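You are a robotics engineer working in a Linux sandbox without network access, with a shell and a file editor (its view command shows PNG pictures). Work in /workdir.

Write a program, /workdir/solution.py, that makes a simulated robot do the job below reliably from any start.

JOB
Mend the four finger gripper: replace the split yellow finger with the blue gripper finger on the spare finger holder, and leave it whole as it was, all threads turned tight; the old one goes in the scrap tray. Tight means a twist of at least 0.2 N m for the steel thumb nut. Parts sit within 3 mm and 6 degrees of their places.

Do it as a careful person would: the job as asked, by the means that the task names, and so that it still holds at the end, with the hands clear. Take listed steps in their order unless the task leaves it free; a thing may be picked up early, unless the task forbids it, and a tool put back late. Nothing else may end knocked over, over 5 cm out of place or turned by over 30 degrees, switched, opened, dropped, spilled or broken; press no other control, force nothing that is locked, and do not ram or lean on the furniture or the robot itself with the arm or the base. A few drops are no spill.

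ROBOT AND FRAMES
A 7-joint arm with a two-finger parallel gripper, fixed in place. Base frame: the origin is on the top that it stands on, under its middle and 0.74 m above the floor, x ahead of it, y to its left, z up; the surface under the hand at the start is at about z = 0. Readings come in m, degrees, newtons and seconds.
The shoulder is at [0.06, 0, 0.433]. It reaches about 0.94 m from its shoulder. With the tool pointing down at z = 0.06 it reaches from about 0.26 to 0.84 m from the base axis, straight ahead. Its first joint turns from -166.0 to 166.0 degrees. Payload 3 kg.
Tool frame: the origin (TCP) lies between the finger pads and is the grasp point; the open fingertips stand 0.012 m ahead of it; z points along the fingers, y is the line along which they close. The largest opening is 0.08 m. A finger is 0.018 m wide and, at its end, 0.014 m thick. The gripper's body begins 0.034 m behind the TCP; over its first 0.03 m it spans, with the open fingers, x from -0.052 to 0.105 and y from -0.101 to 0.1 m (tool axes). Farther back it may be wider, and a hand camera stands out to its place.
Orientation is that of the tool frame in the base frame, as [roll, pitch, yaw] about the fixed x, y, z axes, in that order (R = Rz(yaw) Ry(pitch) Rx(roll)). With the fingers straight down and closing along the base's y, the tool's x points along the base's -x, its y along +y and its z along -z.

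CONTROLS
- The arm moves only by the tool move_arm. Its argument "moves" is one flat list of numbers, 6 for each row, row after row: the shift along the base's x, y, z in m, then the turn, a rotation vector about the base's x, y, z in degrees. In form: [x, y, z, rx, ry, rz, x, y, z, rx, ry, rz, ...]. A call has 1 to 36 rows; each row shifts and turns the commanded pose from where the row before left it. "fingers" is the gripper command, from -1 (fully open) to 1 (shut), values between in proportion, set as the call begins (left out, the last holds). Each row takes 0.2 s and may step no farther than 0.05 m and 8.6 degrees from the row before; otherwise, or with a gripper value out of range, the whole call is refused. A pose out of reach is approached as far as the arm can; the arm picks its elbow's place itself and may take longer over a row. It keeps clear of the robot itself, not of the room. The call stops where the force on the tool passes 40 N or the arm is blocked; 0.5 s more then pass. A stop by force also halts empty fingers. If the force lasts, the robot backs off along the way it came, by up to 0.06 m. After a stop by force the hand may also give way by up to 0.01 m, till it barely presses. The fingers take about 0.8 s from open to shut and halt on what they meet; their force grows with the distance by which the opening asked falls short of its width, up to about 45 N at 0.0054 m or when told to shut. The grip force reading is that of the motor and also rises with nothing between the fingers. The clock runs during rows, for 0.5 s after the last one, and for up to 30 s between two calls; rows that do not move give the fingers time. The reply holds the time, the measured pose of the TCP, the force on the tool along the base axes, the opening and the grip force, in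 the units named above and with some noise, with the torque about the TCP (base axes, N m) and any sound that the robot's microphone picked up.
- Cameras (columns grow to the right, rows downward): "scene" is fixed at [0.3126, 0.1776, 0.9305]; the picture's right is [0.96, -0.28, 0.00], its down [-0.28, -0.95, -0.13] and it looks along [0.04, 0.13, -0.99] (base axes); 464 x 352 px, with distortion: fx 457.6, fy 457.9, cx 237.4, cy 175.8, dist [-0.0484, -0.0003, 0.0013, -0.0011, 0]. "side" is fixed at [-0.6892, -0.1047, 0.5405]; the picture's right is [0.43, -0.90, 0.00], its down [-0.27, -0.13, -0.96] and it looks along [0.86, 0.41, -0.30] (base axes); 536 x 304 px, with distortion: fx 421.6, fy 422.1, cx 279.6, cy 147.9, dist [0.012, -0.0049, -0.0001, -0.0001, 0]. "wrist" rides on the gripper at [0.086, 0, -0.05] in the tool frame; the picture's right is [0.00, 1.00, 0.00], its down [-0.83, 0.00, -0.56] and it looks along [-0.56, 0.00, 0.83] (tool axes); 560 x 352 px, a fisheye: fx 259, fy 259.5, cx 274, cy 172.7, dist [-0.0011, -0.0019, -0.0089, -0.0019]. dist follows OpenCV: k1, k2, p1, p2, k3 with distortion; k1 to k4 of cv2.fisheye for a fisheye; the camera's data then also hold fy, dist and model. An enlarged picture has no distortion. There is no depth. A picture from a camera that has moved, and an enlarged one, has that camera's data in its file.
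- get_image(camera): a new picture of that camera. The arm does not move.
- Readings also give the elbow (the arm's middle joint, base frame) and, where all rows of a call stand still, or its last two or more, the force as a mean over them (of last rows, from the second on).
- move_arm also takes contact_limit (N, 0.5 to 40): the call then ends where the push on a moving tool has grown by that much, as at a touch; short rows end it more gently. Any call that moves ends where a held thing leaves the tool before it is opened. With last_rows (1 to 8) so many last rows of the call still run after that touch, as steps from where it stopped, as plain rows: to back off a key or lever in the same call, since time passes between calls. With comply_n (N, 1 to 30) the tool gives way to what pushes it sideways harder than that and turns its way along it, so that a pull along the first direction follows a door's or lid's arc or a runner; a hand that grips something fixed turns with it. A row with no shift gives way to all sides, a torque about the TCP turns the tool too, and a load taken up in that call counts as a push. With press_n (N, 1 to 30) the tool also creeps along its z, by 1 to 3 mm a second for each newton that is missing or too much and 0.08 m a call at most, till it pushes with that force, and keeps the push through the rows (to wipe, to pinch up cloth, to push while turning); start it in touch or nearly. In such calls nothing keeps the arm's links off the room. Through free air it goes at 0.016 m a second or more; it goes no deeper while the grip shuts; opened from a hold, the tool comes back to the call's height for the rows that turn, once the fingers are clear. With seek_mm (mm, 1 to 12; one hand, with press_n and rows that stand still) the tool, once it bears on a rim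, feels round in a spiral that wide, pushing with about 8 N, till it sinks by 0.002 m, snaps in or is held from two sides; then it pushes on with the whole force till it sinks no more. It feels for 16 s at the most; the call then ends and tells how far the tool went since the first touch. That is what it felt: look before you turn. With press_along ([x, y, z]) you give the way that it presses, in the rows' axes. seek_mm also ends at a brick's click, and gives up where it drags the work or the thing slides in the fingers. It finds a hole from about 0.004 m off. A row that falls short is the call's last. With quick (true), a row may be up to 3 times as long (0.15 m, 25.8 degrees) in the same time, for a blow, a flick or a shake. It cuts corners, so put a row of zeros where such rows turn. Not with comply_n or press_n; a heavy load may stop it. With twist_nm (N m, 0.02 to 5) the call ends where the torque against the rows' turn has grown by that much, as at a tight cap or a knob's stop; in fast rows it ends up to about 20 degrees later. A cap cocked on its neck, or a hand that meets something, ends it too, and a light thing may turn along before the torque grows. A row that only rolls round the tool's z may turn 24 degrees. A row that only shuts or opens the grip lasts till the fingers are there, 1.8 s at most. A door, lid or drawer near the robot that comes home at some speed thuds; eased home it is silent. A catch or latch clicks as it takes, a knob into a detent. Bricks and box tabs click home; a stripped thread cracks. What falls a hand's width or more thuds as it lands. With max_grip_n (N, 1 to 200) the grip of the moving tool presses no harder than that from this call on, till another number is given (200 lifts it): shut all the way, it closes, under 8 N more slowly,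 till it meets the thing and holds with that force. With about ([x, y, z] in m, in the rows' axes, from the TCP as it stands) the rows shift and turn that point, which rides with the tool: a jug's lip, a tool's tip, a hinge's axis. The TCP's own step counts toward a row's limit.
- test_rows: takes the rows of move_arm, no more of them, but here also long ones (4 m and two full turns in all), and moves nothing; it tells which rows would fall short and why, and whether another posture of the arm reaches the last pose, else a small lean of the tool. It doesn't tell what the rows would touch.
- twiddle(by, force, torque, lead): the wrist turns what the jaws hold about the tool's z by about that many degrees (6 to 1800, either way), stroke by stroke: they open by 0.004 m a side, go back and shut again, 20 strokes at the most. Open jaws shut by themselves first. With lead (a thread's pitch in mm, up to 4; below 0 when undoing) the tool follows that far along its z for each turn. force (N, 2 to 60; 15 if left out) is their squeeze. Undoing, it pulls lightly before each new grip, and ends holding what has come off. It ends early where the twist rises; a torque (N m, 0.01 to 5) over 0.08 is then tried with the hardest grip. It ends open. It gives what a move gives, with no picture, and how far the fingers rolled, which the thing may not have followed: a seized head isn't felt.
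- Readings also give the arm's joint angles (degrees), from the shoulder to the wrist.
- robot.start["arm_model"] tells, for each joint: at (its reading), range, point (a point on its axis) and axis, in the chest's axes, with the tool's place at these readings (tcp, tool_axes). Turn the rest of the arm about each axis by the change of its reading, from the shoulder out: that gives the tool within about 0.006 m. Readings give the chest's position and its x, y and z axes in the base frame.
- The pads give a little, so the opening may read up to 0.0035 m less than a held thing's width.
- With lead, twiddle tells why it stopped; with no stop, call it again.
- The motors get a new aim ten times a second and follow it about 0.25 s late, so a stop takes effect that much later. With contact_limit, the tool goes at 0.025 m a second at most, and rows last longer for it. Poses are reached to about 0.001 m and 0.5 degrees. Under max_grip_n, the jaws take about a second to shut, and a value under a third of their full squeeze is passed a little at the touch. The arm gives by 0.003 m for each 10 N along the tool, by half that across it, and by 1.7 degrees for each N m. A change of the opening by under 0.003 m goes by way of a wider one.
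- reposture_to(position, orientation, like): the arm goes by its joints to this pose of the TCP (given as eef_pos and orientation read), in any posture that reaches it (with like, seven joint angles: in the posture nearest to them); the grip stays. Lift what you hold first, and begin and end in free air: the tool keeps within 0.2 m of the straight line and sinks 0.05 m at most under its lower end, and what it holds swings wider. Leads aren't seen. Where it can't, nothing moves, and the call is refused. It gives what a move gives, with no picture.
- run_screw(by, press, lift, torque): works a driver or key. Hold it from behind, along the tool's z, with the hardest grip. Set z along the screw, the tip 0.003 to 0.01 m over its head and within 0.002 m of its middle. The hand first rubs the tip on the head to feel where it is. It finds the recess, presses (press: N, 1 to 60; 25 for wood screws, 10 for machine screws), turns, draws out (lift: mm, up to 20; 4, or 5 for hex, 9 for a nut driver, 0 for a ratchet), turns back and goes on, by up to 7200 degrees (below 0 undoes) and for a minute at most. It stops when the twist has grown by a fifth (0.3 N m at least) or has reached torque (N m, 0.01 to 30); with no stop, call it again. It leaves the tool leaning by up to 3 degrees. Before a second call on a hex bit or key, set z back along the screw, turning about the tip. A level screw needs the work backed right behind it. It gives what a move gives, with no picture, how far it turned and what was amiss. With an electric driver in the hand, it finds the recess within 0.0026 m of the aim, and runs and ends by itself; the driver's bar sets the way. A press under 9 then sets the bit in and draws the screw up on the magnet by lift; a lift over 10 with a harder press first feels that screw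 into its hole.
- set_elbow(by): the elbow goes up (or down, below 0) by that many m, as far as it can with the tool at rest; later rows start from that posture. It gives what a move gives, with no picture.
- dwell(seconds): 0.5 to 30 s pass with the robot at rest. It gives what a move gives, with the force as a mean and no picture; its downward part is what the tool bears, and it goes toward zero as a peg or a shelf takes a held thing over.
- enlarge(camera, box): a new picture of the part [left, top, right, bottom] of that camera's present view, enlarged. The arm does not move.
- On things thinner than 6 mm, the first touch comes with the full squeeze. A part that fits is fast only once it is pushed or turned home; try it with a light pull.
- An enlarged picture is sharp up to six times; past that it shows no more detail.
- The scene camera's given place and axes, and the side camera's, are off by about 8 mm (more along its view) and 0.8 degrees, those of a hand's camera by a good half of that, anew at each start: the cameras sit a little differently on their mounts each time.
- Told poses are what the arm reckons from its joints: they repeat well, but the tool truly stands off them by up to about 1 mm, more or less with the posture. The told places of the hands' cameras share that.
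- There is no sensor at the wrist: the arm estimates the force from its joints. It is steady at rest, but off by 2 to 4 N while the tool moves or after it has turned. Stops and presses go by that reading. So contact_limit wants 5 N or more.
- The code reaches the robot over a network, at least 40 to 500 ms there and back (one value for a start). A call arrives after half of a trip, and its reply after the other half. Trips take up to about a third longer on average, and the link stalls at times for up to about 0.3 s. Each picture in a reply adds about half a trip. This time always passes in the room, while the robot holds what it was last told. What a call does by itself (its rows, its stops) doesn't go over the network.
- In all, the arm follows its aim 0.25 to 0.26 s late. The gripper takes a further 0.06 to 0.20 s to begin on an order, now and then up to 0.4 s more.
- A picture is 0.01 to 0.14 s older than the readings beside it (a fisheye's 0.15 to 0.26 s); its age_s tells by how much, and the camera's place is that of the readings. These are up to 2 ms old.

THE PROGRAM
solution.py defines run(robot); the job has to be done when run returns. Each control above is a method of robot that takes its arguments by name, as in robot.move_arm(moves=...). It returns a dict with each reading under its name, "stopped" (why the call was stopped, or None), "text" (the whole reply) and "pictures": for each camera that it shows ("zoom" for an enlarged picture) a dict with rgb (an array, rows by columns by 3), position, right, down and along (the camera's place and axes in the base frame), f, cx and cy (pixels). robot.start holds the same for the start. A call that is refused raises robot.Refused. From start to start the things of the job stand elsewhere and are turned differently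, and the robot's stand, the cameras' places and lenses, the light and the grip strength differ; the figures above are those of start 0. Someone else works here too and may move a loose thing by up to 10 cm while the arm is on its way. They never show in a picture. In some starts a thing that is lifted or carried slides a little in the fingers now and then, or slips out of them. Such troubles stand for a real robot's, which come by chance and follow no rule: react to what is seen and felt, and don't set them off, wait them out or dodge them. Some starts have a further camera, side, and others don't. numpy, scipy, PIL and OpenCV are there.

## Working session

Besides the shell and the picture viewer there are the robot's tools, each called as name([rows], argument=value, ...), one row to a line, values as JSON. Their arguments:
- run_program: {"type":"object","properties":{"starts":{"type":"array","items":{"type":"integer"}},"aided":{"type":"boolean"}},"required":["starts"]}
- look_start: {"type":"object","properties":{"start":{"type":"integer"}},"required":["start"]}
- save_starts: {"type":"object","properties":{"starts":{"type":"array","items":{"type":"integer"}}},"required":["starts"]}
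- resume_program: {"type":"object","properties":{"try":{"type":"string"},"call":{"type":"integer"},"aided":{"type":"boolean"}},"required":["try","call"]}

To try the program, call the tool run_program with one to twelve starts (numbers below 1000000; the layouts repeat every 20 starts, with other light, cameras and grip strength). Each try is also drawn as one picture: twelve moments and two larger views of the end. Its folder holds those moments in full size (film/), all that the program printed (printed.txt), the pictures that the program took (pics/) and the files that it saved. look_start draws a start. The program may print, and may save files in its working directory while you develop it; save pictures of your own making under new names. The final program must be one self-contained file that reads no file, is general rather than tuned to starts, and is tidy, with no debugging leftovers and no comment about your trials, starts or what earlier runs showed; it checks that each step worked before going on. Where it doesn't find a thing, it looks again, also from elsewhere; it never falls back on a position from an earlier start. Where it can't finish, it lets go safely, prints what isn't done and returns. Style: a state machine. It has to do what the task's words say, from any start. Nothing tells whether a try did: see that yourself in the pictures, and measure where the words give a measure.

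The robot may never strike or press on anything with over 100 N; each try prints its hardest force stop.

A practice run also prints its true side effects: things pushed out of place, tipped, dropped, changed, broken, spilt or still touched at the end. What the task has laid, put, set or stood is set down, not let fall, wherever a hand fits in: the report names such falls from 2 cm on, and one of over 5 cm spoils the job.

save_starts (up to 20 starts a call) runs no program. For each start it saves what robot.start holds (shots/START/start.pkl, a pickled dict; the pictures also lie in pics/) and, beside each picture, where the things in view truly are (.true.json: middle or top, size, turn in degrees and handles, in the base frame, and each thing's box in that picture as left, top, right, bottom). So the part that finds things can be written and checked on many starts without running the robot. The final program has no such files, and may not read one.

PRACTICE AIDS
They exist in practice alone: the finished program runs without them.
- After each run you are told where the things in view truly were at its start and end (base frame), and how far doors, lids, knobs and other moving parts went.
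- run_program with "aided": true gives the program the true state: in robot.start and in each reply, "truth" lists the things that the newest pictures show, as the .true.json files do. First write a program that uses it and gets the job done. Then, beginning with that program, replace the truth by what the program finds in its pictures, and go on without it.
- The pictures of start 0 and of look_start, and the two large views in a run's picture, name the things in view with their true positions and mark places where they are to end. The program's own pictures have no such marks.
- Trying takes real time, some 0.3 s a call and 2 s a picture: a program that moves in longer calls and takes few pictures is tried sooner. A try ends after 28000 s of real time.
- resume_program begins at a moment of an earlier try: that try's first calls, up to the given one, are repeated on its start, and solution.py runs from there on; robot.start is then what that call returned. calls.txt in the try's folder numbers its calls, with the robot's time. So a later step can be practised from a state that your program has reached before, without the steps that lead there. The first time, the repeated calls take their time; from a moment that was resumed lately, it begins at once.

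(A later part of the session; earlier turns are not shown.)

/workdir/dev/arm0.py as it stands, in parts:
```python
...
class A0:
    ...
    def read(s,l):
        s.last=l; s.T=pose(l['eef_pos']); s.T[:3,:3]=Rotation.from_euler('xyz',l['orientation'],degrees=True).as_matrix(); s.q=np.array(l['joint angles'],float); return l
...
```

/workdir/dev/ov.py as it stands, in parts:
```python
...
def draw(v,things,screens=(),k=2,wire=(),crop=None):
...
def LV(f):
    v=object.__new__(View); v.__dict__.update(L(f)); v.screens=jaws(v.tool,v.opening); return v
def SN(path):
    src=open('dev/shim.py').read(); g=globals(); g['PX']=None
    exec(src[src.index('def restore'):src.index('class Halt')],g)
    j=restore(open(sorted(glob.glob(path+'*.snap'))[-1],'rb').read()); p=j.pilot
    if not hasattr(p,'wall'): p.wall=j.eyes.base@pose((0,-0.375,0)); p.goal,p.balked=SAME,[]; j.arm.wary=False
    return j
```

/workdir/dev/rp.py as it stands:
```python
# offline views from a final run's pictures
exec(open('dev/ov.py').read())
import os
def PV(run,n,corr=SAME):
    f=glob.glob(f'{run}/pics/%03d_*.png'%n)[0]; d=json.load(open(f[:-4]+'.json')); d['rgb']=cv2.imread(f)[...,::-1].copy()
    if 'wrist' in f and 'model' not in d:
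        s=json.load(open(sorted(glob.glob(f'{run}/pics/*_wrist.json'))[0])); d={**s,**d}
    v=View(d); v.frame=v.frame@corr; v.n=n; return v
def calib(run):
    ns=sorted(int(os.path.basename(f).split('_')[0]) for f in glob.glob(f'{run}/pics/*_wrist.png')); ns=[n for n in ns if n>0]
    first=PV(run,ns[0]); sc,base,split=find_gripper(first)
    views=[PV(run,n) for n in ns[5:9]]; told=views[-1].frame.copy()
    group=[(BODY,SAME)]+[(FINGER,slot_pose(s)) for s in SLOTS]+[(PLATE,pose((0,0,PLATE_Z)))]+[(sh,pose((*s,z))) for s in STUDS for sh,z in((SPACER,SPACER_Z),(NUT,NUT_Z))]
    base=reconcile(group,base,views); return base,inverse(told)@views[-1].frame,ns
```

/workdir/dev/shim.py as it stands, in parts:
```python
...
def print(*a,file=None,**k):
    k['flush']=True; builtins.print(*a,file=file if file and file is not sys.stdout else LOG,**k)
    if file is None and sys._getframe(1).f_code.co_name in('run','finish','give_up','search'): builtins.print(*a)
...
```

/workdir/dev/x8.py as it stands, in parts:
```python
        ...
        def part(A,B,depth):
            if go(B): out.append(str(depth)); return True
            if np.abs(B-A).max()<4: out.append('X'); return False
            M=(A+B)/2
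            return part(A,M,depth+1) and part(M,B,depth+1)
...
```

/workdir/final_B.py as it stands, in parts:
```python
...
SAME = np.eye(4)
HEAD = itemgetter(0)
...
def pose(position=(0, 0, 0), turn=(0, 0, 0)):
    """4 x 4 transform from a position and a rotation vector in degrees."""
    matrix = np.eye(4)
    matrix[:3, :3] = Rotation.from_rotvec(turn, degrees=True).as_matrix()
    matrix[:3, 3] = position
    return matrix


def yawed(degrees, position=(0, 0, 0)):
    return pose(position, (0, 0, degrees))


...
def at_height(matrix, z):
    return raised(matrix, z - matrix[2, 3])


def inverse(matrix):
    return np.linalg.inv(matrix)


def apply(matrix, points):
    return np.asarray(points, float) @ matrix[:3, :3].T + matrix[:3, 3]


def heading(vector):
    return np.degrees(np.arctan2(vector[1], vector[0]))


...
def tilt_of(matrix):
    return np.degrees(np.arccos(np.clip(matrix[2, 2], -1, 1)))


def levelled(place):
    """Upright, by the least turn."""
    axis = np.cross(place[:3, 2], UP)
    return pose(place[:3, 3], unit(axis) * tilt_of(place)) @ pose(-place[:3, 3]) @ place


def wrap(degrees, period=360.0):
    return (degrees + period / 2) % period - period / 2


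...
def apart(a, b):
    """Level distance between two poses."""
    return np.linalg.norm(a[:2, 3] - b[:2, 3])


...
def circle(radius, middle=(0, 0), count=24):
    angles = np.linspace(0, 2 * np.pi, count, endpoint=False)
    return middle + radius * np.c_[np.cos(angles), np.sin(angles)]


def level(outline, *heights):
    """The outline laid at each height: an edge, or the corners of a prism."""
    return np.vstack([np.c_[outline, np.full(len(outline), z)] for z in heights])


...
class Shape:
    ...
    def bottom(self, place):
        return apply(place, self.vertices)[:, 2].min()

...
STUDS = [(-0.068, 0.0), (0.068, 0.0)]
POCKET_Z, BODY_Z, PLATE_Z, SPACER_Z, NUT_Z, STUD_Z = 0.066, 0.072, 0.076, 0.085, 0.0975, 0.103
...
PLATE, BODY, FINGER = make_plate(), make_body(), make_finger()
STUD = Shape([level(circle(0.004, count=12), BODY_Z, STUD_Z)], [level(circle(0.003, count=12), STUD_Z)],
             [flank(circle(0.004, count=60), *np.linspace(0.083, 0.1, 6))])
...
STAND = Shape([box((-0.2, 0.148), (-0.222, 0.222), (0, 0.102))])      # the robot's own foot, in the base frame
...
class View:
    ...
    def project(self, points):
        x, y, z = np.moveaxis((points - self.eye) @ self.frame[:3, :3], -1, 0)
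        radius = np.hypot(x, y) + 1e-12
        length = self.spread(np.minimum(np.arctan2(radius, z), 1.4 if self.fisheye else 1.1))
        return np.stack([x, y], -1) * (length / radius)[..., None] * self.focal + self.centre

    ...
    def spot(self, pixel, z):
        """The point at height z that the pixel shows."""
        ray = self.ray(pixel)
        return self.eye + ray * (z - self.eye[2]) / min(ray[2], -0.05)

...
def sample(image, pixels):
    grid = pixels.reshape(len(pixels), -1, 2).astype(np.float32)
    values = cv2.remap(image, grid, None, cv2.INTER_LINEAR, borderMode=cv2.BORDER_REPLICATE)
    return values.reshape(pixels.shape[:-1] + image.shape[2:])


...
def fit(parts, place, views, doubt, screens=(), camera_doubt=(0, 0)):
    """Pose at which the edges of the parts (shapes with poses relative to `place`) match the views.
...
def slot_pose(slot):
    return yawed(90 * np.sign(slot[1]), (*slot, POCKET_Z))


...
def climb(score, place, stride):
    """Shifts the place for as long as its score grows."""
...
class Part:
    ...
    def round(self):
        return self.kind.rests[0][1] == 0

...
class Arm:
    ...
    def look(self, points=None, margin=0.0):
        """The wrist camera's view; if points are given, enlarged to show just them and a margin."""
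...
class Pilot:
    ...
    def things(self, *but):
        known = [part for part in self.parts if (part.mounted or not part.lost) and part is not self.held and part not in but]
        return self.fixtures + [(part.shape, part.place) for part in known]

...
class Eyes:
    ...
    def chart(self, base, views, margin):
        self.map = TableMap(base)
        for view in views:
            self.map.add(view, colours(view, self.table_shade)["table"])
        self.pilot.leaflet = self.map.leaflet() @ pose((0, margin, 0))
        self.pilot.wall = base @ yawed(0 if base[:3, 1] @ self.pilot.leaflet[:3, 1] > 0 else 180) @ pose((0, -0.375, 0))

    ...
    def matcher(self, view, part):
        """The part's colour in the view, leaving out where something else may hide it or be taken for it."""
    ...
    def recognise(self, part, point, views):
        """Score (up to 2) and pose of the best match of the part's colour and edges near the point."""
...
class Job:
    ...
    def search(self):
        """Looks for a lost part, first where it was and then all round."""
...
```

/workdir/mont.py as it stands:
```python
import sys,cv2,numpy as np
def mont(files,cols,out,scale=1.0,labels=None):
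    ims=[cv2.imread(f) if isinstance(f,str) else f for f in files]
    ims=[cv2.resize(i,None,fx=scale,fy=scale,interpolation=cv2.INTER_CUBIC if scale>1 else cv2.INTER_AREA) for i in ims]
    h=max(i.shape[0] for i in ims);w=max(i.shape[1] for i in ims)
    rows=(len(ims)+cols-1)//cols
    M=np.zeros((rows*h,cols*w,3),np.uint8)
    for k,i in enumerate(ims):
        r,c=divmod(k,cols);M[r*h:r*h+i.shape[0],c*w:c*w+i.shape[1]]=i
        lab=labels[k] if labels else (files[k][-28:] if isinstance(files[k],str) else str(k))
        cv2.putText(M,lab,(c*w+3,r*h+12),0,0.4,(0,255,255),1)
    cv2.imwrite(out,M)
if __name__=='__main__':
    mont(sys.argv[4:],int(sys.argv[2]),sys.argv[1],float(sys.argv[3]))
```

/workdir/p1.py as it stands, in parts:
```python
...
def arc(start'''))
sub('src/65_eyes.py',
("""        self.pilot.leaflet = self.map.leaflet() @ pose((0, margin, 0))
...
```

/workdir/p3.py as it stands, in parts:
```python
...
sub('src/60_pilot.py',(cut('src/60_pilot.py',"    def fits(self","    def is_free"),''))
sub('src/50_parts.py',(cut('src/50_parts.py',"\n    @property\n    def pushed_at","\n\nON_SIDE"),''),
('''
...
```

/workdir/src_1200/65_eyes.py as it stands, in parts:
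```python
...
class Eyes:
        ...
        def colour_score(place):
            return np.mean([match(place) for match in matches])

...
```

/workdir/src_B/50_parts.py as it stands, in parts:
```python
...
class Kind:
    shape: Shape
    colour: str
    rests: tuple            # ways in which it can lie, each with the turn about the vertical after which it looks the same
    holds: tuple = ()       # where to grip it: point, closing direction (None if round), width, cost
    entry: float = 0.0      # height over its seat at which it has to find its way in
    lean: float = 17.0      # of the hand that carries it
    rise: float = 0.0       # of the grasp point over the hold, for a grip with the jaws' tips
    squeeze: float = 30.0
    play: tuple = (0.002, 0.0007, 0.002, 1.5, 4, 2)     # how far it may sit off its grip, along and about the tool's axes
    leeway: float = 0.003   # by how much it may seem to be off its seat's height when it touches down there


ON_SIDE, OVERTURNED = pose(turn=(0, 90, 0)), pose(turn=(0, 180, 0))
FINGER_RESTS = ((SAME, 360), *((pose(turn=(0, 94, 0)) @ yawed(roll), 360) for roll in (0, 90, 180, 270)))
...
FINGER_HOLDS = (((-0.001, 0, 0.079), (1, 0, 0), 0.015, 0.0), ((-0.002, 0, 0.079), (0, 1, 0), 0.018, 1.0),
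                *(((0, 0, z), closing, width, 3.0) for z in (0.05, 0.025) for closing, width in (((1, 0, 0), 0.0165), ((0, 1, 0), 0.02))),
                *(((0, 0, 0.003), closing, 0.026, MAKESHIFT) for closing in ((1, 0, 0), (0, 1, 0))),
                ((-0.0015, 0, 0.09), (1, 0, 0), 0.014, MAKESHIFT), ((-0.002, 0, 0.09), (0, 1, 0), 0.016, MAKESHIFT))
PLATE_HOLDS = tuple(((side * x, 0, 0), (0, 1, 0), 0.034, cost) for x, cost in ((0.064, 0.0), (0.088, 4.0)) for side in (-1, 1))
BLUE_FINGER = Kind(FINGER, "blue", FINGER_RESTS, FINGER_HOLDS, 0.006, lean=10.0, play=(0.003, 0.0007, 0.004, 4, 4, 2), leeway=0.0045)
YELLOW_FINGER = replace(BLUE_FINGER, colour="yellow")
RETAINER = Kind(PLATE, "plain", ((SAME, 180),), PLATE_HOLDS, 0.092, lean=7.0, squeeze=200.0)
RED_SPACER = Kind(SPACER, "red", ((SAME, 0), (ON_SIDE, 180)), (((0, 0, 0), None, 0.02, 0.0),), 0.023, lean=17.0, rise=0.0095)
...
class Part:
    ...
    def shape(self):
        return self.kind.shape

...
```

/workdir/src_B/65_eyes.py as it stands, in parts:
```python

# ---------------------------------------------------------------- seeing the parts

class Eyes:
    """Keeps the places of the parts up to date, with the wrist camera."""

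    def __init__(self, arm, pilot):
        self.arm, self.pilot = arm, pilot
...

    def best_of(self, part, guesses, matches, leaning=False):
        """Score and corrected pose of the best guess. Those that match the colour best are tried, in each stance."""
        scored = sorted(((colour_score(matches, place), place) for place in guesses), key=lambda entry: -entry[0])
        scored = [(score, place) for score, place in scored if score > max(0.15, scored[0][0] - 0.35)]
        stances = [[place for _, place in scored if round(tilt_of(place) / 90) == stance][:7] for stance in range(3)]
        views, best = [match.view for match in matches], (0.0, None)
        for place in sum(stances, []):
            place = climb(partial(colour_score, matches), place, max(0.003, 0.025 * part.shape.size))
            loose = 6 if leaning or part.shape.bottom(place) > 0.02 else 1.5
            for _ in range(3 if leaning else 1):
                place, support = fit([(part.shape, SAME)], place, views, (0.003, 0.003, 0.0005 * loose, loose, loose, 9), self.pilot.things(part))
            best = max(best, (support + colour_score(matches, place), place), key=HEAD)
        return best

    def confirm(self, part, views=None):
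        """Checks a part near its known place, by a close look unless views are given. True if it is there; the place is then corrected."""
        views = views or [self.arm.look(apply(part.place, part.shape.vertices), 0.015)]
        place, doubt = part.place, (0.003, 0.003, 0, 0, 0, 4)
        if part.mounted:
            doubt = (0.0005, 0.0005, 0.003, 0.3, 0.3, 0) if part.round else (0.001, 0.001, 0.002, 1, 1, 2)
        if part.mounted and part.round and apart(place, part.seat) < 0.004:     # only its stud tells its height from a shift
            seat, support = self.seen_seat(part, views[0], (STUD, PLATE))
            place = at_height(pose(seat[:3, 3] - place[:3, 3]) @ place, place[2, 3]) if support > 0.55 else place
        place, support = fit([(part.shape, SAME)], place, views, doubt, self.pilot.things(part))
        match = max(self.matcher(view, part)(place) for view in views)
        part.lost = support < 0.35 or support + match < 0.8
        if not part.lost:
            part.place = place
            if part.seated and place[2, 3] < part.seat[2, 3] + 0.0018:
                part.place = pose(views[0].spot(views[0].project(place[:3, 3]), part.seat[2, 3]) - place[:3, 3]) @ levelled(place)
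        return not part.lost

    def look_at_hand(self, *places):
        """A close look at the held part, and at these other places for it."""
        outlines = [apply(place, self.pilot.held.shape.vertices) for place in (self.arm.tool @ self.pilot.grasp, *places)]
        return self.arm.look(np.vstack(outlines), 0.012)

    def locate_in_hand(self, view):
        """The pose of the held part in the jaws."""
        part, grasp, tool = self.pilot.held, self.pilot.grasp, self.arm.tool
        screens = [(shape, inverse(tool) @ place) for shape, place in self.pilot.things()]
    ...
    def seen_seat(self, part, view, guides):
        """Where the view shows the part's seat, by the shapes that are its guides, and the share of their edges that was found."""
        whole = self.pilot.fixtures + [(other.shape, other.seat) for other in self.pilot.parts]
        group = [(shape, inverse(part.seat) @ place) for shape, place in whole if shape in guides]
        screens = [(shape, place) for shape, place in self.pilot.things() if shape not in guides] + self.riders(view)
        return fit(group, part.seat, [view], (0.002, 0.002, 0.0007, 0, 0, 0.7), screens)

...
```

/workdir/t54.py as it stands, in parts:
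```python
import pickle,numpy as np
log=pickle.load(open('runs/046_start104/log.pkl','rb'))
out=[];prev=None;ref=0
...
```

```bash
cd /workdir && cat > t116.py <<'E'
exec(open('dev/rp.py').read())
run='runs/056_start553'; base,corr,ns=calib(run); print(base[:3,3],heading(base[:3,0]))
j=SN('runs/054_start520/s0*_reach') if 0 else SN(sorted(glob.glob('runs/054_*/s*_reach.snap'))[0][:-5])
e=j.eyes; e.base=base; P=j.pilot
first=PV(run,20,corr)
views=[PV(run,n,corr) for n in (4,8,12,16,20)]
ring = apply(base, level(np.vstack([circle(radius, count=90) for radius in (0.12, 0.14, 0.16)]), 0))
shades = np.vstack([sample(view.shades, view.project(ring)) for view in views])
company = (np.linalg.norm(shades[:, None] - shades[None], axis=2) < 0.04)
e.table_shade = np.median(shades[company[company.sum(1).argmax()]], 0)
e.chart(base,views,0.005)
P.fixtures=[(STAND,SAME),(BODY,base)]+[(STUD,base@pose((*s,0))) for s in STUDS]
old=j.parts[0].seat@inverse(slot_pose((0.02,0.025)))
print(j.parts[5].seat[:3,3])
ob=j.parts[5].seat@pose((0,0,-PLATE_Z))
for p in j.parts:
    p.seat=base@inverse(ob)@p.seat; p.place=p.seat.copy()
j.tray.lost=True
sp=j.spare; sp.lost=True; sp.place=None
V=[PV(run,n,corr) for n in (51,55)]
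sc,pl=e.recognise(sp,np.array([0.18,0.209,0.049]),V); print(sc,pl[:3,3],heading(pl[:3,0]),tilt_of(pl))
ms=[e.matcher(v,sp) for v in V]
for yaw in (23,113,203,293):
    g=yawed(yaw,(0.18,0.209,0))
    print(yaw,[round(m(g),2) for m in ms],end=' ')
    g,q=fit([(FINGER,SAME)],g,V,(0.003,0.003,0.00075,1.5,1.5,9),P.things(sp)); print('q %.2f'%q,[round(m(g),2) for m in ms],g[:3,3],heading(g[:3,0]),tilt_of(g))
pickle.dump((base,corr),open('c553.pkl','wb'))
ims=[draw(v,[(FINGER,x)],k=1) for x in (pl,yawed(23,(0.18,0.209,0))) for v in V]
mont(ims,4,'v/a.png',0.8)
E
python3 t116.py
```

```text
[0.3357 0.2853 0.0004] 45.3939637443707
[0.371  0.3217 0.076 ]
1.5796250972112205 [0.1802 0.2078 0.0013] -155.75731031749348 1.9908806424083287
23 [np.float64(0.79), np.float64(0.86)] q 0.92 [np.float64(0.9), np.float64(0.91)] [0.1799 0.2079 0.0012] 22.281734443422252 0.11768454529035834
113 [np.float64(0.57), np.float64(0.74)] q 0.63 [np.float64(0.74), np.float64(0.81)] [0.1803 0.2078 0.0011] 114.19702106077872 2.5660660572726885
203 [np.float64(0.66), np.float64(0.66)] q 0.74 [np.float64(0.8), np.float64(0.84)] [0.1802 0.2079 0.0012] -155.9158698364062 1.9944806066805074
293 [np.float64(0.64), np.float64(0.72)] q 0.69 [np.float64(0.72), np.float64(0.78)] [0.18   0.2079 0.0008] -66.68953454872513 0.9669728811939914
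```

```bash
cd /workdir && cat > t117.py <<'E'
exec(open('dev/ov.py').read())
import re,collections
R=collections.defaultdict(list); k=int(sys.argv[1])
def scores(j,p,views,place):
    out=[]
    doubt=(0.001,0.001,0.002,1,1,2) if p.mounted else (0.003,0.003,0,0,0,4)
    ms=[j.eyes.matcher(v,p) for v in views]
    for roll in (0,90,180,270):
        g,q=fit([(FINGER,SAME)],place@yawed(roll),views,doubt,j.pilot.things(p))
        if roll==0: place=g
        out.append((q,max(m(g) for m in ms)))
    return np.array(out)
for run in (sorted(glob.glob('runs/052_*'))+sorted(glob.glob('runs/054_*')))[k::2]:
    st=None
    for l in open(run+'/log.txt'):
        m=re.search(r'\[(\d+) t\d+ cpu\d+\] (\w+) ?([a-z ]*)',l)
        if m: st=(int(m[1]),m[2],m[3].strip()); first=True
        m=re.search(r'fit confirm \[([\d, ]+)\] q ([\d.]+)',l)
        if m and first and (st[1] in('release','reach') and 'finger' in st[2] or st[1]=='inspect'):
            first=False
            try: j=SN(run+'/s%04d_%s'%st[:2])
            except Exception as e: continue
            views=[LV(run+'/v%04d.pkl'%int(n)) for n in m[1].split(',')]; j.arm.tool=views[-1].tool; j.pilot.held=None
            for p in ([j.part] if st[1]!='inspect' else [p for p in j.parts if p.shape is FINGER and p.mounted and not p.lost]):
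                s=scores(j,p,views,p.place); t=s.sum(1)
                key=(st[1],p.name,p.mounted); R[key].append(t[0]-t[1:])
                if st[1]!='inspect' or (t[0]-t[1:]).min()<0.05: print(run[5:],st,p.name,m[1],'q',s[:,0].round(2),'c',s[:,1].round(2),'tilt %.0f'%tilt_of(p.place),flush=True)
np.set_printoptions(precision=2)
for k,r in R.items(): r=np.array(r,float); print(k,len(r),'min',r.min(0),'median',np.median(r,0))
E
python3 t117.py 0 > o1.txt 2>&1 & python3 t117.py 1 > o2.txt 2>&1; wait; cat o1.txt o2.txt
```

```text
052_start520 (421, 'reach', 'split yellow finger') split yellow finger 426 q [0.9  0.72 0.81 0.52] c [0.92 0.82 0.87 0.85] tilt 0
052_start520 (440, 'release', 'split yellow finger') split yellow finger 445 q [0.88 0.74 0.65 0.7 ] c [0.89 0.74 0.63 0.72] tilt 0
052_start520 (445, 'reach', 'spare blue finger') spare blue finger 468 q [0.89 0.61 0.69 0.62] c [0.93 0.74 0.68 0.77] tilt 1
052_start520 (859, 'release', 'spare blue finger') spare blue finger 864 q [0.82 0.67 0.65 0.63] c [0.92 0.74 0.69 0.79] tilt 0
052_start520 (864, 'reach', 'spare blue finger') spare blue finger 869 q [0.85 0.74 0.68 0.7 ] c [0.89 0.73 0.61 0.71] tilt 0
052_start520 (888, 'release', 'spare blue finger') spare blue finger 893 q [0.9  0.67 0.77 0.61] c [0.93 0.85 0.91 0.85] tilt 0
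052_start520 (1374, 'inspect', '') blue finger 1377, 1380 q [0.31 0.53 0.36 0.27] c [0.65 0.67 0.58 0.56] tilt 0
052_start520 (1374, 'inspect', '') blue finger 1377, 1380 q [0.92 0.92 0.13 0.12] c [0.71 0.73 0.52 0.53] tilt 0
052_start524 (450, 'reach', 'split yellow finger') split yellow finger 455 q [0.9  0.69 0.79 0.64] c [0.9  0.87 0.86 0.84] tilt 0
052_start524 (469, 'release', 'split yellow finger') split yellow finger 474 q [0.87 0.71 0.7  0.73] c [0.88 0.73 0.6  0.7 ] tilt 0
052_start524 (474, 'reach', 'spare blue finger') spare blue finger 490 q [0.89 0.71 0.71 0.64] c [0.94 0.77 0.67 0.81] tilt 0
052_start524 (529, 'release', 'spare blue finger') spare blue finger 534 q [0.88 0.42 0.65 0.55] c [0.96 0.75 0.7  0.82] tilt 0
052_start524 (1002, 'inspect', '') spare blue finger 1005, 1008 q [0.45 0.48 0.38 0.25] c [0.61 0.59 0.49 0.57] tilt 0
052_start524 (1002, 'inspect', '') blue finger 1005, 1008 q [0.69 0.45 0.75 0.45] c [0.62 0.64 0.62 0.63] tilt 0
052_start528 (391, 'reach', 'split yellow finger') split yellow finger 396 q [0.83 0.65 0.76 0.71] c [0.89 0.83 0.86 0.81] tilt 0
052_start528 (410, 'release', 'split yellow finger') split yellow finger 415 q [0.93 0.7  0.7  0.75] c [0.9  0.74 0.63 0.72] tilt 0
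052_start528 (415, 'reach', 'spare blue finger') spare blue finger 420 q [0.88 0.71 0.77 0.72] c [0.92 0.76 0.7  0.79] tilt 0
052_start528 (439, 'release', 'spare blue finger') spare blue finger 444 q [0.83 0.43 0.55 0.47] c [0.93 0.63 0.74 0.74] tilt 0
052_start530 (449, 'reach', 'split yellow finger') split yellow finger 454 q [0.9  0.59 0.83 0.72] c [0.91 0.87 0.85 0.84] tilt 0
052_start530 (468, 'release', 'split yellow finger') split yellow finger 473 q [0.92 0.72 0.71 0.73] c [0.91 0.75 0.63 0.72] tilt 0
052_start530 (473, 'reach', 'spare blue finger') spare blue finger 494 q [0.91 0.71 0.74 0.65] c [0.92 0.76 0.66 0.77] tilt 1
052_start530 (515, 'release', 'spare blue finger') spare blue finger 520 q [0.88 0.55 0.59 0.47] c [0.92 0.69 0.66 0.73] tilt 0
052_start532 (411, 'reach', 'split yellow finger') split yellow finger 416 q [0.9  0.66 0.74 0.54] c [0.89 0.82 0.84 0.82] tilt 0
052_start532 (430, 'release', 'split yellow finger') split yellow finger 435 q [0.88 0.72 0.72 0.73] c [0.9  0.73 0.62 0.71] tilt 0
052_start532 (435, 'reach', 'spare blue finger') spare blue finger 455 q [0.79 0.69 0.85 0.68] c [0.89 0.82 0.75 0.78] tilt 1
052_start532 (492, 'release', 'spare blue finger') spare blue finger 497 q [0.89 0.72 0.77 0.56] c [0.94 0.9  0.92 0.88] tilt 0
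052_start532 (980, 'inspect', '') blue finger 983, 986 q [0.5  0.61 0.   0.  ] c [0.56 0.69 0.57 0.54] tilt 0
052_start534 (462, 'reach', 'split yellow finger') split yellow finger 467 q [0.84 0.69 0.67 0.5 ] c [0.89 0.82 0.66 0.71] tilt 0
052_start534 (481, 'release', 'split yellow finger') split yellow finger 486 q [0.87 0.7  0.71 0.68] c [0.88 0.74 0.62 0.7 ] tilt 0
052_start534 (486, 'reach', 'spare blue finger') spare blue finger 502 q [0.89 0.67 0.75 0.68] c [0.92 0.79 0.68 0.78] tilt 0
052_start534 (542, 'release', 'spare blue finger') spare blue finger 547 q [0.79 0.5  0.53 0.52] c [0.93 0.64 0.66 0.69] tilt 0
052_start534 (1040, 'inspect', '') spare blue finger 1043, 1046 q [0.56 0.51 0.47 0.48] c [0.49 0.49 0.4  0.43] tilt 0
052_start534 (1040, 'inspect', '') blue finger 1043, 1046 q [0.75 0.33 0.75 0.16] c [0.62 0.62 0.58 0.53] tilt 0
054_start539 (425, 'reach', 'spare blue finger') spare blue finger 448 q [0.89 0.64 0.83 0.65] c [0.93 0.78 0.73 0.81] tilt 1
054_start539 (500, 'release', 'spare blue finger') spare blue finger 505 q [0.89 0.69 0.73 0.71] c [0.92 0.74 0.66 0.77] tilt 0
054_start539 (511, 'reach', 'split yellow finger') split yellow finger 516 q [0.63 0.51 0.57 0.47] c [0.84 0.75 0.81 0.62] tilt 94
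054_start539 (534, 'release', 'split yellow finger') split yellow finger 539 q [0.64 0.55 0.52 0.51] c [0.64 0.57 0.62 0.53] tilt 94
054_start539 (539, 'reach', 'spare blue finger') spare blue finger 544 q [0.83 0.61 0.78 0.66] c [0.92 0.77 0.65 0.73] tilt 0
054_start539 (570, 'reach', 'spare blue finger') spare blue finger 589 q [0.89 0.77 0.8  0.76] c [0.94 0.77 0.83 0.82] tilt 95
054_start539 (637, 'reach', 'spare blue finger') spare blue finger 642 q [0.87 0.75 0.87 0.73] c [0.94 0.69 0.9  0.67] tilt 95
054_start539 (658, 'release', 'spare blue finger') spare blue finger 663 q [0.9  0.67 0.75 0.69] c [0.92 0.8  0.79 0.85] tilt 0
054_start539 (663, 'reach', 'spare blue finger') spare blue finger 668 q [0.82 0.59 0.75 0.64] c [0.92 0.77 0.65 0.73] tilt 0
054_start539 (687, 'release', 'spare blue finger') spare blue finger 692 q [0.87 0.66 0.75 0.72] c [0.93 0.88 0.81 0.85] tilt 0
('reach', 'split yellow finger', np.True_) 6 min [0.22 0.1  0.21] median [0.26 0.15 0.39]
('release', 'split yellow finger', np.False_) 7 min [0.17 0.14 0.23] median [0.31 0.44 0.35]
('reach', 'spare blue finger', np.False_) 12 min [0.17 0.04 0.22] median [0.36 0.34 0.35]
('release', 'spare blue finger', np.False_) 3 min [0.33 0.28 0.28] median [0.35 0.41 0.32]
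('release', 'spare blue finger', np.True_) 7 min [0.2  0.13 0.23] median [0.55 0.48 0.47]
('inspect', 'spare blue finger', np.True_) 7 min [-0.01  0.15  0.09] median [0.21 0.19 0.24]
('inspect', 'blue finger', np.True_) 27 min [-0.24 -0.06  0.07] median [0.36 0.31 0.46]
('reach', 'split yellow finger', np.False_) 1 min [0.2  0.09 0.38] median [0.2  0.09 0.38]
052_start523 (415, 'reach', 'split yellow finger') split yellow finger 420 q [0.9  0.74 0.75 0.59] c [0.91 0.81 0.87 0.87] tilt 0
052_start523 (433, 'release', 'split yellow finger') split yellow finger 438 q [0.88 0.68 0.68 0.68] c [0.9  0.72 0.62 0.71] tilt 0
052_start523 (438, 'reach', 'spare blue finger') spare blue finger 444 q [0.8  0.67 0.78 0.62] c [0.87 0.83 0.76 0.77] tilt 2
052_start523 (489, 'release', 'spare blue finger') spare blue finger 494 q [0.85 0.52 0.65 0.47] c [0.95 0.75 0.62 0.77] tilt 0
052_start525 (431, 'reach', 'split yellow finger') split yellow finger 436 q [0.89 0.69 0.74 0.69] c [0.92 0.87 0.86 0.86] tilt 0
052_start525 (449, 'release', 'split yellow finger') split yellow finger 454 q [0.91 0.7  0.7  0.67] c [0.89 0.75 0.63 0.72] tilt 0
052_start525 (454, 'reach', 'spare blue finger') spare blue finger 470 q [0.9  0.75 0.65 0.73] c [0.94 0.77 0.68 0.8 ] tilt 0
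052_start525 (489, 'release', 'spare blue finger') spare blue finger 494 q [0.83 0.42 0.67 0.46] c [0.95 0.78 0.76 0.81] tilt 0
052_start525 (939, 'inspect', '') spare blue finger 942, 945 q [0.56 0.36 0.8  0.39] c [0.94 0.66 0.81 0.75] tilt 0
052_start529 (428, 'reach', 'split yellow finger') split yellow finger 433 q [0.9  0.65 0.81 0.71] c [0.89 0.83 0.83 0.83] tilt 0
052_start529 (447, 'release', 'split yellow finger') split yellow finger 452 q [0.91 0.72 0.73 0.74] c [0.9  0.74 0.62 0.72] tilt 0
052_start529 (452, 'reach', 'spare blue finger') spare blue finger 457 q [0.88 0.63 0.75 0.63] c [0.93 0.79 0.69 0.76] tilt 0
052_start529 (477, 'release', 'spare blue finger') spare blue finger 482 q [0.84 0.7  0.72 0.71] c [0.94 0.87 0.85 0.86] tilt 0
052_start531 (394, 'reach', 'split yellow finger') split yellow finger 399 q [0.94 0.71 0.79 0.64] c [0.91 0.82 0.86 0.81] tilt 0
052_start531 (412, 'release', 'split yellow finger') split yellow finger 417 q [0.9  0.74 0.65 0.71] c [0.9  0.72 0.61 0.71] tilt 0
052_start531 (417, 'reach', 'spare blue finger') spare blue finger 434 q [0.87 0.73 0.68 0.68] c [0.9  0.82 0.69 0.77] tilt 1
052_start531 (464, 'release', 'spare blue finger') spare blue finger 469 q [0.89 0.66 0.79 0.64] c [0.94 0.87 0.91 0.88] tilt 0
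052_start531 (919, 'inspect', '') blue finger 922, 925 q [0.91 0.87 0.5  0.58] c [0.76 0.76 0.75 0.78] tilt 0
052_start533 (310, 'inspect', '') blue finger 313, 316 q [0.87 0.77 0.88 0.56] c [0.84 0.75 0.79 0.6 ] tilt 0
052_start533 (434, 'reach', 'split yellow finger') split yellow finger 439 q [0.93 0.77 0.87 0.61] c [0.91 0.78 0.84 0.77] tilt 0
052_start533 (453, 'release', 'split yellow finger') split yellow finger 458 q [0.88 0.72 0.7  0.73] c [0.9  0.72 0.61 0.71] tilt 0
052_start533 (458, 'reach', 'spare blue finger') spare blue finger 464 q [0.9  0.64 0.74 0.72] c [0.94 0.75 0.78 0.77] tilt 0
052_start533 (484, 'release', 'spare blue finger') spare blue finger 489 q [0.89 0.22 0.28 0.3 ] c [0.92 0.82 0.7  0.63] tilt 0
052_start539 (389, 'reach', 'split yellow finger') split yellow finger 394 q [0.86 0.61 0.7  0.71] c [0.9  0.85 0.81 0.85] tilt 0
('reach', 'split yellow finger', np.True_) 6 min [0.25 0.13 0.2 ] median [0.29 0.2  0.3 ]
('release', 'split yellow finger', np.False_) 5 min [0.34 0.46 0.34] median [0.35 0.48 0.39]
('reach', 'spare blue finger', np.False_) 5 min [0.17 0.13 0.27] median [0.32 0.37 0.32]
('release', 'spare blue finger', np.True_) 5 min [0.21 0.12 0.21] median [0.54 0.34 0.5 ]
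('inspect', 'spare blue finger', np.True_) 5 min [ 0.12 -0.11  0.06] median [0.22 0.28 0.36]
('inspect', 'blue finger', np.True_) 21 min [0.04 0.04 0.17] median [0.34 0.57 0.42]
('inspect', 'split yellow finger', np.True_) 1 min [0.46 0.12 0.44] median [0.46 0.12 0.44]
```

```bash
cd /workdir && python3 - <<'E'
p='src/65_eyes.py'; s=open(p).read()
old=s[s.index('    def best_of('):s.index('    def look_at_hand(')]
new='''    def best_of(self, part, guesses, matches, leaning=False):
        """Score and corrected pose of the best guess. Those that match the colour best are tried, in each stance."""
        def corrected(place):
            place = climb(partial(colour_score, matches), place, max(0.003, 0.025 * part.shape.size))
            loose = 6 if leaning or part.shape.bottom(place) > 0.02 else 1.5
            for _ in range(3 if leaning else 1):
                place, support = fit([(part.shape, SAME)], place, views, (0.003, 0.003, 0.0005 * loose, loose, loose, 9), self.pilot.things(part))
            return support + colour_score(matches, place), place

        views = [match.view for match in matches]
        scored = sorted(((colour_score(matches, place), place) for place in guesses), key=lambda entry: -entry[0])
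        scored = [(score, place) for score, place in scored if score > max(0.15, scored[0][0] - 0.35)]
        stances = [[place for _, place in scored if round(tilt_of(place) / 90) == stance][:7] for stance in range(3)]
        best = max(map(corrected, sum(stances, [])), key=HEAD, default=(0.0, None))
        others = [corrected(best[1] @ yawed(roll)) for roll in part.kind.rolls if best[0] > 0.7]
        return max([best, *(other for other in others if other[0] > best[0] + CLEARLY)], key=HEAD)

    def confirm(self, part, views=None):
        """Checks a part near its known place, by a close look unless views are given. True if it is there; the place is then corrected.

        A close look also shows whether it faces the way that it was thought to.
        """
        def corrected(place):
            place, support = fit([(part.shape, SAME)], place, views, doubt, self.pilot.things(part))
            return support + max(match(place) for match in matches), support, place

        rolls = () if views else part.kind.rolls
        views = views or [self.arm.look(apply(part.place, part.shape.vertices), 0.015)]
        matches = [self.matcher(view, part) for view in views]
        place, doubt = part.place, (0.003, 0.003, 0, 0, 0, 4)
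        if part.mounted:
            doubt = (0.0005, 0.0005, 0.003, 0.3, 0.3, 0) if part.round else (0.001, 0.001, 0.002, 1, 1, 2)
        if part.mounted and part.round and apart(place, part.seat) < 0.004:     # only its stud tells its height from a shift
            seat, support = self.seen_seat(part, views[0], (STUD, PLATE))
            place = at_height(pose(seat[:3, 3] - place[:3, 3]) @ place, place[2, 3]) if support > 0.55 else place
        score, support, place = corrected(place)
        part.lost = support < 0.35 or score < 0.8 or any(corrected(place @ yawed(roll))[0] > score + CLEARLY for roll in rolls)
        if not part.lost:
            part.place = place
            if part.seated and place[2, 3] < part.seat[2, 3] + 0.0018:
                part.place = pose(views[0].spot(views[0].project(place[:3, 3]), part.seat[2, 3]) - place[:3, 3]) @ levelled(place)
        return not part.lost

'''
s=s.replace(old,new)
s=s.replace('''# ---------------------------------------------------------------- seeing the parts

''','''# ---------------------------------------------------------------- seeing the parts

CLEARLY = 0.06      # lead in score by which one pose matches a view clearly better than another


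''')
open(p,'w').write(s)
p='src/50_parts.py'; s=open(p).read()
s=s.replace('''touches down there

''','''touches down there
    rolls: tuple = ()       # turns about its own axis after which it looks much the same, but is the wrong way round

''',1)
s=s.replace('''BLUE_FINGER = Kind(FINGER, "blue", FINGER_RESTS, FINGER_HOLDS, 0.006, lean=10.0, play=(0.003, 0.0007, 0.004, 4, 4, 2), leeway=0.0045)
YELLOW_FINGER = replace(BLUE_FINGER, colour="yellow")
''','''YELLOW_FINGER = Kind(FINGER, "yellow", FINGER_RESTS, FINGER_HOLDS, 0.006, lean=10.0, play=(0.003, 0.0007, 0.004, 4, 4, 2), leeway=0.0045)
BLUE_FINGER = replace(YELLOW_FINGER, colour="blue", rolls=(90, 180, 270))
''')
open(p,'w').write(s)
E
diff -r src src_B | head -80; python3 t116.py | head -3
cat > t118.py <<'E'
exec(open('dev/ov.py').read())
import re
k=int(sys.argv[1]); n=0
runs=[r for r in sorted(glob.glob('runs/0[45]*_*')) if glob.glob(r+'/log.txt') and glob.glob(r+'/*.snap') and r>'runs/046']
for run in runs[k::2]:
    st=None
    for l in open(run+'/log.txt'):
        m=re.search(r'\[(\d+) t\d+ cpu\d+\] (\w+) ?([a-z ]*)',l)
        if m: st=(int(m[1]),m[2])
        m=re.search(r'recognise ([a-z ]*blue finger) \[([\d, ]+)\] \[([^\]]+)\] ([\d.]+) (.*)',l)
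        if m:
            try:
                j=SN(run+'/s%04d_%s'%st); views=[LV(run+'/v%04d.pkl'%int(n)) for n in m[2].split(',')]
                p=next(p for p in j.parts if p.name==m[1] and (p.lost))
            except Exception as e: print(run,'skip',repr(e)[:50]); continue
            t=time.time(); q,P=j.eyes.recognise(p,np.array(m[3].split(),float)/1000,views)
            old=re.search(r'yaw (\S+) tilt (\S+)',m[5])
            print(run[5:],m[1][:5],m[2],'old',m[4],old and old.groups(),'new %.2f'%q,P is not None and '%.0f %.0f z%.0f'%(heading(P[:3,0]),tilt_of(P),P[2,3]*1000),'%.0fs'%(time.time()-t),'CHANGED' if old and P is not None and abs(wrap(heading(P[:3,0])-float(old[1])))>20 else '',flush=True)
E
timeout 280 python3 t118.py 0 > o1.txt 2>&1 & timeout 280 python3 t118.py 1 > o2.txt 2>&1; wait; cat o1.txt o2.txt
```

```text
diff -r src/50_parts.py src_B/50_parts.py
17d16
<     rolls: tuple = ()       # turns about its own axis after which it looks much the same, but is the wrong way round
28,29c27,28
< YELLOW_FINGER = Kind(FINGER, "yellow", FINGER_RESTS, FINGER_HOLDS, 0.006, lean=10.0, play=(0.003, 0.0007, 0.004, 4, 4, 2), leeway=0.0045)
< BLUE_FINGER = replace(YELLOW_FINGER, colour="blue", rolls=(90, 180, 270))
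---
> BLUE_FINGER = Kind(FINGER, "blue", FINGER_RESTS, FINGER_HOLDS, 0.006, lean=10.0, play=(0.003, 0.0007, 0.004, 4, 4, 2), leeway=0.0045)
> YELLOW_FINGER = replace(BLUE_FINGER, colour="yellow")
diff -r src/65_eyes.py src_B/65_eyes.py
5,7d4
< CLEARLY = 0.06      # lead in score by which one pose matches a view clearly better than another
< 
< 
176c173,177
<         def corrected(place):
---
>         scored = sorted(((colour_score(matches, place), place) for place in guesses), key=lambda entry: -entry[0])
>         scored = [(score, place) for score, place in scored if score > max(0.15, scored[0][0] - 0.35)]
>         stances = [[place for _, place in scored if round(tilt_of(place) / 90) == stance][:7] for stance in range(3)]
>         views, best = [match.view for match in matches], (0.0, None)
>         for place in sum(stances, []):
181,189c182,183
<             return support + colour_score(matches, place), place
< 
<         views = [match.view for match in matches]
<         scored = sorted(((colour_score(matches, place), place) for place in guesses), key=lambda entry: -entry[0])
<         scored = [(score, place) for score, place in scored if score > max(0.15, scored[0][0] - 0.35)]
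<         stances = [[place for _, place in scored if round(tilt_of(place) / 90) == stance][:7] for stance in range(3)]
<         best = max(map(corrected, sum(stances, [])), key=HEAD, default=(0.0, None))
<         others = [corrected(best[1] @ yawed(roll)) for roll in part.kind.rolls if best[0] > 0.7]
<         return max([best, *(other for other in others if other[0] > best[0] + CLEARLY)], key=HEAD)
---
>             best = max(best, (support + colour_score(matches, place), place), key=HEAD)
>         return best
192,200c186
<         """Checks a part near its known place, by a close look unless views are given. True if it is there; the place is then corrected.
< 
<         A close look also shows whether it faces the way that it was thought to.
<         """
<         def corrected(place):
<             place, support = fit([(part.shape, SAME)], place, views, doubt, self.pilot.things(part))
<             return support + max(match(place) for match in matches), support, place
< 
<         rolls = () if views else part.kind.rolls
---
>         """Checks a part near its known place, by a close look unless views are given. True if it is there; the place is then corrected."""
202d187
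<         matches = [self.matcher(view, part) for view in views]
209,210c194,196
<         score, support, place = corrected(place)
<         part.lost = support < 0.35 or score < 0.8 or any(corrected(place @ yawed(roll))[0] > score + CLEARLY for roll in rolls)
---
>         place, support = fit([(part.shape, SAME)], place, views, doubt, self.pilot.things(part))
>         match = max(self.matcher(view, part)(place) for view in views)
>         part.lost = support < 0.35 or support + match < 0.8
[0.3357 0.2853 0.0004] 45.3939637443707
[0.371  0.3217 0.076 ]
1.7993322831419705 [0.18   0.2081 0.0015] 22.657935091017194 0.17989824824633924
048_start320 spare 75, 78 old 1.88 ('-9.6', '0.5') new 1.91 -9 0 z0 2s 
048_start322 spare 37, 40 old 1.66 ('-39.9', '1.0') new 1.74 -41 1 z0 2s 
048_start327 spare 36, 40 old 1.77 ('-160.4', '0.9') new 1.84 -160 1 z0 2s 
048_start334 spare 37, 40 old 1.85 ('-46.8', '0.3') new 1.91 -49 0 z0 2s 
048_start336 spare 37, 40 old 1.69 ('-25.5', '0.5') new 1.71 -26 0 z-0 2s 
048_start338 spare 37, 40 old 1.81 ('75.0', '0.5') new 1.81 75 0 z1 2s 
049_start400 spare 56, 59 old 1.82 ('-7.5', '0.2') new 1.87 -9 0 z0 2s 
049_start404 spare 36, 39 old 1.85 ('75.3', '0.2') new 1.87 77 0 z0 2s 
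049_start404 spare 608, 611 old 1.48 ('75.8', '92.9') new 1.67 -90 93 z14 2s CHANGED
049_start406 spare 36, 39 old 1.80 ('-66.6', '0.3') new 1.87 -67 0 z1 2s 
049_start409 spare 37, 41 old 1.83 ('74.2', '0.1') new 1.83 75 0 z0 2s 
049_start412 spare 52, 55 old 1.87 ('-118.1', '0.5') new 1.91 -118 0 z1 2s 
049_start417 spare 37, 40 old 1.81 ('-17.3', '0.2') new 1.90 -17 0 z0 2s 
049_start417 spare 707, 710 old 0.97 ('164.8', '93.0') new 1.01 72 94 z14 11s CHANGED
049_start417 spare 716, 719 old 0.80 ('158.4', '94.2') new 0.87 160 94 z15 12s 
049_start417 spare 727, 730 old 1.02 ('-106.9', '94.6') new 1.05 -107 94 z14 11s 
050_start420 spare 51, 120 old 1.62 ('-8.0', '0.2') new 1.82 -9 0 z0 2s 
050_start420 spare 173, 193 old 1.41 ('-166.7', '98.2') new 1.32 73 95 z13 7s CHANGED
050_start420 spare 214, 233 old 1.42 ('-104.0', '93.6') new 1.38 -104 94 z15 7s 
050_start420 spare 256, 277 old 1.38 ('-105.2', '93.9') new 1.43 -105 94 z15 7s 
050_start420 spare 298, 320 old 1.45 ('-101.7', '93.6') new 1.43 -103 94 z15 6s 
050_start420 spare 341, 362 old 1.42 ('-101.8', '93.8') new 1.43 -103 94 z15 7s 
050_start420 spare 383, 404 old 1.42 ('-104.3', '94.0') new 1.45 -106 94 z15 6s 
050_start423 spare 38, 54 old 1.39 ('106.1', '0.7') new 1.85 106 1 z1 2s 
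050_start423 spare 89, 92 old 1.73 ('-79.9', '93.9') new 1.55 -76 94 z14 1s 
050_start423 spare 150, 153 old 1.45 ('-57.1', '93.6') new 1.31 -56 94 z13 8s 
050_start423 spare 174, 177 old 1.40 ('-147.1', '93.1') new 1.46 -147 93 z14 7s 
050_start423 spare 244, 247 old 1.52 ('-121.8', '95.2') new 1.48 152 95 z14 6s CHANGED
050_start426 spare 37, 61 old 1.78 ('-67.3', '0.4') new 1.81 -67 0 z1 2s 
050_start426 spare 105, 108 old 1.55 ('-3.0', '93.5') new 1.39 -177 93 z15 7s CHANGED
050_start426 spare 153, 156 old 1.50 ('-3.2', '93.9') new 1.39 -3 96 z13 7s 
050_start426 spare 175, 178 old 1.60 ('6.7', '92.9') new 1.58 -2 93 z14 2s 
050_start426 spare 196, 199 old 1.53 ('6.3', '92.1') new 1.59 3 93 z15 2s 
050_start426 spare 247, 265 old 1.49 ('172.5', '93.5') new 1.40 176 94 z15 6s 
050_start426 spare 296, 314 old 1.52 ('-2.1', '94.3') new 1.46 -5 96 z13 7s 
050_start426 spare 360, 363 old 1.48 ('177.3', '93.7') new 1.42 175 93 z15 7s 
050_start426 spare 402, 421 old 1.53 ('-2.4', '94.6') new 1.46 178 94 z15 7s CHANGED
050_start426 spare 469, 472 old 1.63 ('1.6', '93.5') new 1.51 6 94 z14 2s 
050_start426 spare 518, 521 old 1.63 ('-2.5', '94.9') new 1.48 170 92 z14 6s CHANGED
050_start426 spare 582, 602 old 1.52 ('175.0', '93.4') new 1.46 174 93 z14 7s 
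050_start431 spare 36, 39 old 1.64 ('-170.6', '0.1') new 1.67 -169 0 z0 2s 
050_start431 spare 62, 65 old 1.77 ('-121.7', '94.5') new 1.58 -124 94 z14 2s 
050_start431 spare 86, 89 old 1.81 ('-124.8', '94.5') new 1.59 -127 94 z14 2s 
050_start431 spare 107, 110 old 1.66 ('-131.3', '93.0') new 1.54 -129 93 z14 2s 
050_start431 spare 128, 131 old 1.77 ('-124.3', '94.4') new 1.56 -125 93 z14 1s 
050_start431 spare 149, 152 old 1.61 ('-130.2', '93.2') new 1.51 -131 93 z14 2s 
050_start431 spare 180, 183 old 1.67 ('-125.1', '94.1') new 1.54 -121 93 z14 1s 
050_start431 spare 201, 204 old 1.67 ('-135.2', '94.4') new 1.36 -137 94 z14 7s 
050_start431 spare 222, 225 old 1.50 ('-141.6', '95.1') new 1.42 -141 93 z14 7s 
050_start431 spare 252, 255 old 1.72 ('-137.1', '94.8') new 1.54 -137 94 z15 2s 
050_start431 spare 273, 276 old 1.53 ('-142.6', '92.2') new 1.39 -141 93 z14 8s 
050_start431 spare 299, 302 old 1.69 ('-135.3', '94.7') new 1.52 -134 94 z15 5s 
050_start434 spare 37, 40 old 1.67 ('-45.4', '0.4') new 1.67 -47 1 z-0 2s 
050_start437 spare 36, 39 old 1.71 ('-17.7', '0.1') new 1.81 -18 0 z-1 2s 
051_start500 spare 51, 70 old 1.60 ('-13.7', '0.4') new 1.71 -9 1 z-1 2s 
051_start504 spare 36, 39 old 1.77 ('75.4', '0.2') new 1.83 76 0 z0 2s 
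051_start508 spare 36, 39 old 1.79 ('11.1', '0.5') new 1.82 11 1 z1 2s 
051_start510 spare 37, 61 old 1.70 ('-94.0', '1.5') new 1.72 -94 2 z0 2s 
051_start512 spare 38, 41 old 1.83 ('-117.8', '1.2') new 1.90 -118 1 z0 2s 
051_start514 spare 37, 40 old 1.83 ('-47.0', '0.6') new 1.85 -47 1 z1 2s 
052_start520 spare 36, 39 old 1.50 ('-9.6', '0.6') new 1.49 -10 1 z0 8s 
052_start520 blue  1398, 1401 old 1.58 ('-47.3', '0.3') new 1.57 -47 0 z66 2s 
052_start524 spare 36, 40 old 1.89 ('75.7', '0.3') new 1.90 76 0 z0 2s 
052_start528 spare 36, 39 old 1.84 ('11.6', '0.4') new 1.89 11 0 z0 2s 
052_start530 spare 38, 41 old 1.87 ('-92.9', '0.6') new 1.91 -93 1 z1 2s 
052_start532 spare 36, 39 old 1.90 ('-118.0', '0.9') new 1.79 -118 0 z0 2s 
052_start534 spare 37, 41 old 1.84 ('-47.0', '0.5') new 1.89 -47 0 z1 2s 
048_start321 spare 36, 39 old 1.72 ('177.9', '0.3') new 1.75 178 0 z0 2s 
048_start326 spare 37, 41 old 1.82 ('-68.0', '0.8') new 1.87 -67 1 z1 2s 
048_start328 spare 37, 40 old 1.82 ('12.5', '0.4') new 1.87 12 0 z0 2s 
048_start335 spare 37, 40 old 1.74 ('92.5', '0.2') new 1.74 92 1 z0 2s 
048_start337 spare 37, 40 old 1.71 ('-15.8', '0.7') new 1.74 -17 1 z1 2s 
048_start339 spare 37, 40 old 1.71 ('-159.5', '0.2') new 1.74 -155 1 z1 2s 
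049_start402 spare 36, 39 old 1.64 ('-40.3', '1.1') new 1.69 -40 1 z0 2s 
049_start405 spare 38, 57 old 1.68 ('-46.7', '0.1') new 1.75 -47 0 z1 2s 
049_start405 blue  468, 471 old 0.75 ('135.1', '93.9') new 1.45 143 151 z84 14s 
049_start405 blue  474, 477 old 0.56 ('-40.8', '0.9') new 1.34 143 150 z85 9s CHANGED
049_start405 blue  494, 497 old 0.58 ('-12.8', '93.8') new 1.44 144 150 z85 12s CHANGED
049_start405 blue  500, 503 old 0.57 ('-11.8', '94.1') new 1.08 7 149 z88 10s 
049_start405 blue  509, 512 old 0.72 ('-42.9', '94.0') new 1.45 143 151 z85 11s CHANGED
049_start405 blue  526, 529 old 0.53 ('74.0', '94.0') new 0.99 6 148 z84 10s CHANGED
049_start405 blue  537, 540 old 0.68 ('-50.0', '0.5') new 1.20 -155 150 z87 10s CHANGED
049_start405 blue  546, 549 old 0.59 ('139.4', '1.2') new 1.24 -7 149 z89 8s CHANGED
049_start405 blue  568, 571 old 0.65 ('96.4', '0.4') new 1.36 139 150 z84 9s CHANGED
049_start405 blue  577, 580 old 0.80 ('-43.0', '93.9') new 1.14 136 145 z83 11s CHANGED
049_start405 blue  586, 589 old 0.65 ('-17.1', '1.4') new 1.03 -41 148 z88 9s CHANGED
049_start405 blue  596, 599 old 0.73 ('117.1', '93.9') new 1.24 143 151 z83 11s CHANGED
049_start405 blue  609, 612 old 0.79 ('107.8', '94.0') new 1.13 46 148 z92 12s CHANGED
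049_start405 blue  620, 635 old 0.43 ('109.9', '93.8') new 0.73 44 153 z98 11s CHANGED
049_start405 blue  643, 665 old 0.00 None new 0.91 -29 0 z2 5s 
049_start405 blue  685, 688 old 0.68 ('-129.4', '0.1') new 0.88 141 2 z0 6s CHANGED
049_start405 blue  700, 703 old 0.71 ('136.5', '93.4') new 1.45 143 151 z84 12s 
049_start405 blue  706, 709 old 0.53 ('-40.7', '0.9') new 1.33 144 150 z84 9s CHANGED
049_start405 blue  728, 731 old 0.58 ('-46.6', '94.4') new 1.45 143 150 z85 12s CHANGED
049_start405 blue  734, 737 old 0.47 ('-20.2', '94.0') new 1.30 144 150 z85 9s CHANGED
049_start405 blue  743, 746 old 0.71 ('136.7', '93.4') new 1.44 142 151 z84 12s 
049_start405 blue  760, 763 old 0.53 ('75.1', '93.8') new 1.02 -82 148 z84 9s CHANGED
049_start405 blue  771, 774 old 0.64 ('105.6', '1.9') new 1.10 -55 148 z92 9s CHANGED
049_start405 blue  780, 783 old 0.63 ('150.8', '2.1') new 1.24 161 151 z87 8s 
049_start405 blue  802, 805 old 0.64 ('-53.8', '0.2') new 1.15 32 150 z86 9s CHANGED
049_start405 blue  811, 814 old 0.62 ('-47.4', '0.1') new 1.29 142 150 z84 6s CHANGED
049_start405 blue  820, 823 old 0.63 ('108.6', '0.1') new 1.18 147 151 z86 6s CHANGED
```

```bash
cd /workdir && last(){ ls $1/pics/*.png | sed 's/.*\///' | sort -n | tail -$2 | sed "s#^#$1/pics/#"; }; python3 mont.py v/a.png 4 0.8 $(last runs/056_start570 7 | head -4) $(last runs/056_start552 7 | head -4) $(last runs/056_start557 7 | head -4); grep -n "" runs/056_start557/calls.txt | sed -n 1,3p; grep -iv "move_arm$\|dwell$\|get_image$\|enlarge$\|reposture_to$" runs/056_start557/calls.txt | head
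```

```text
1:1 7.7 s move_arm
2:2 8.9 s dwell
3:3 9.1 s get_image
```

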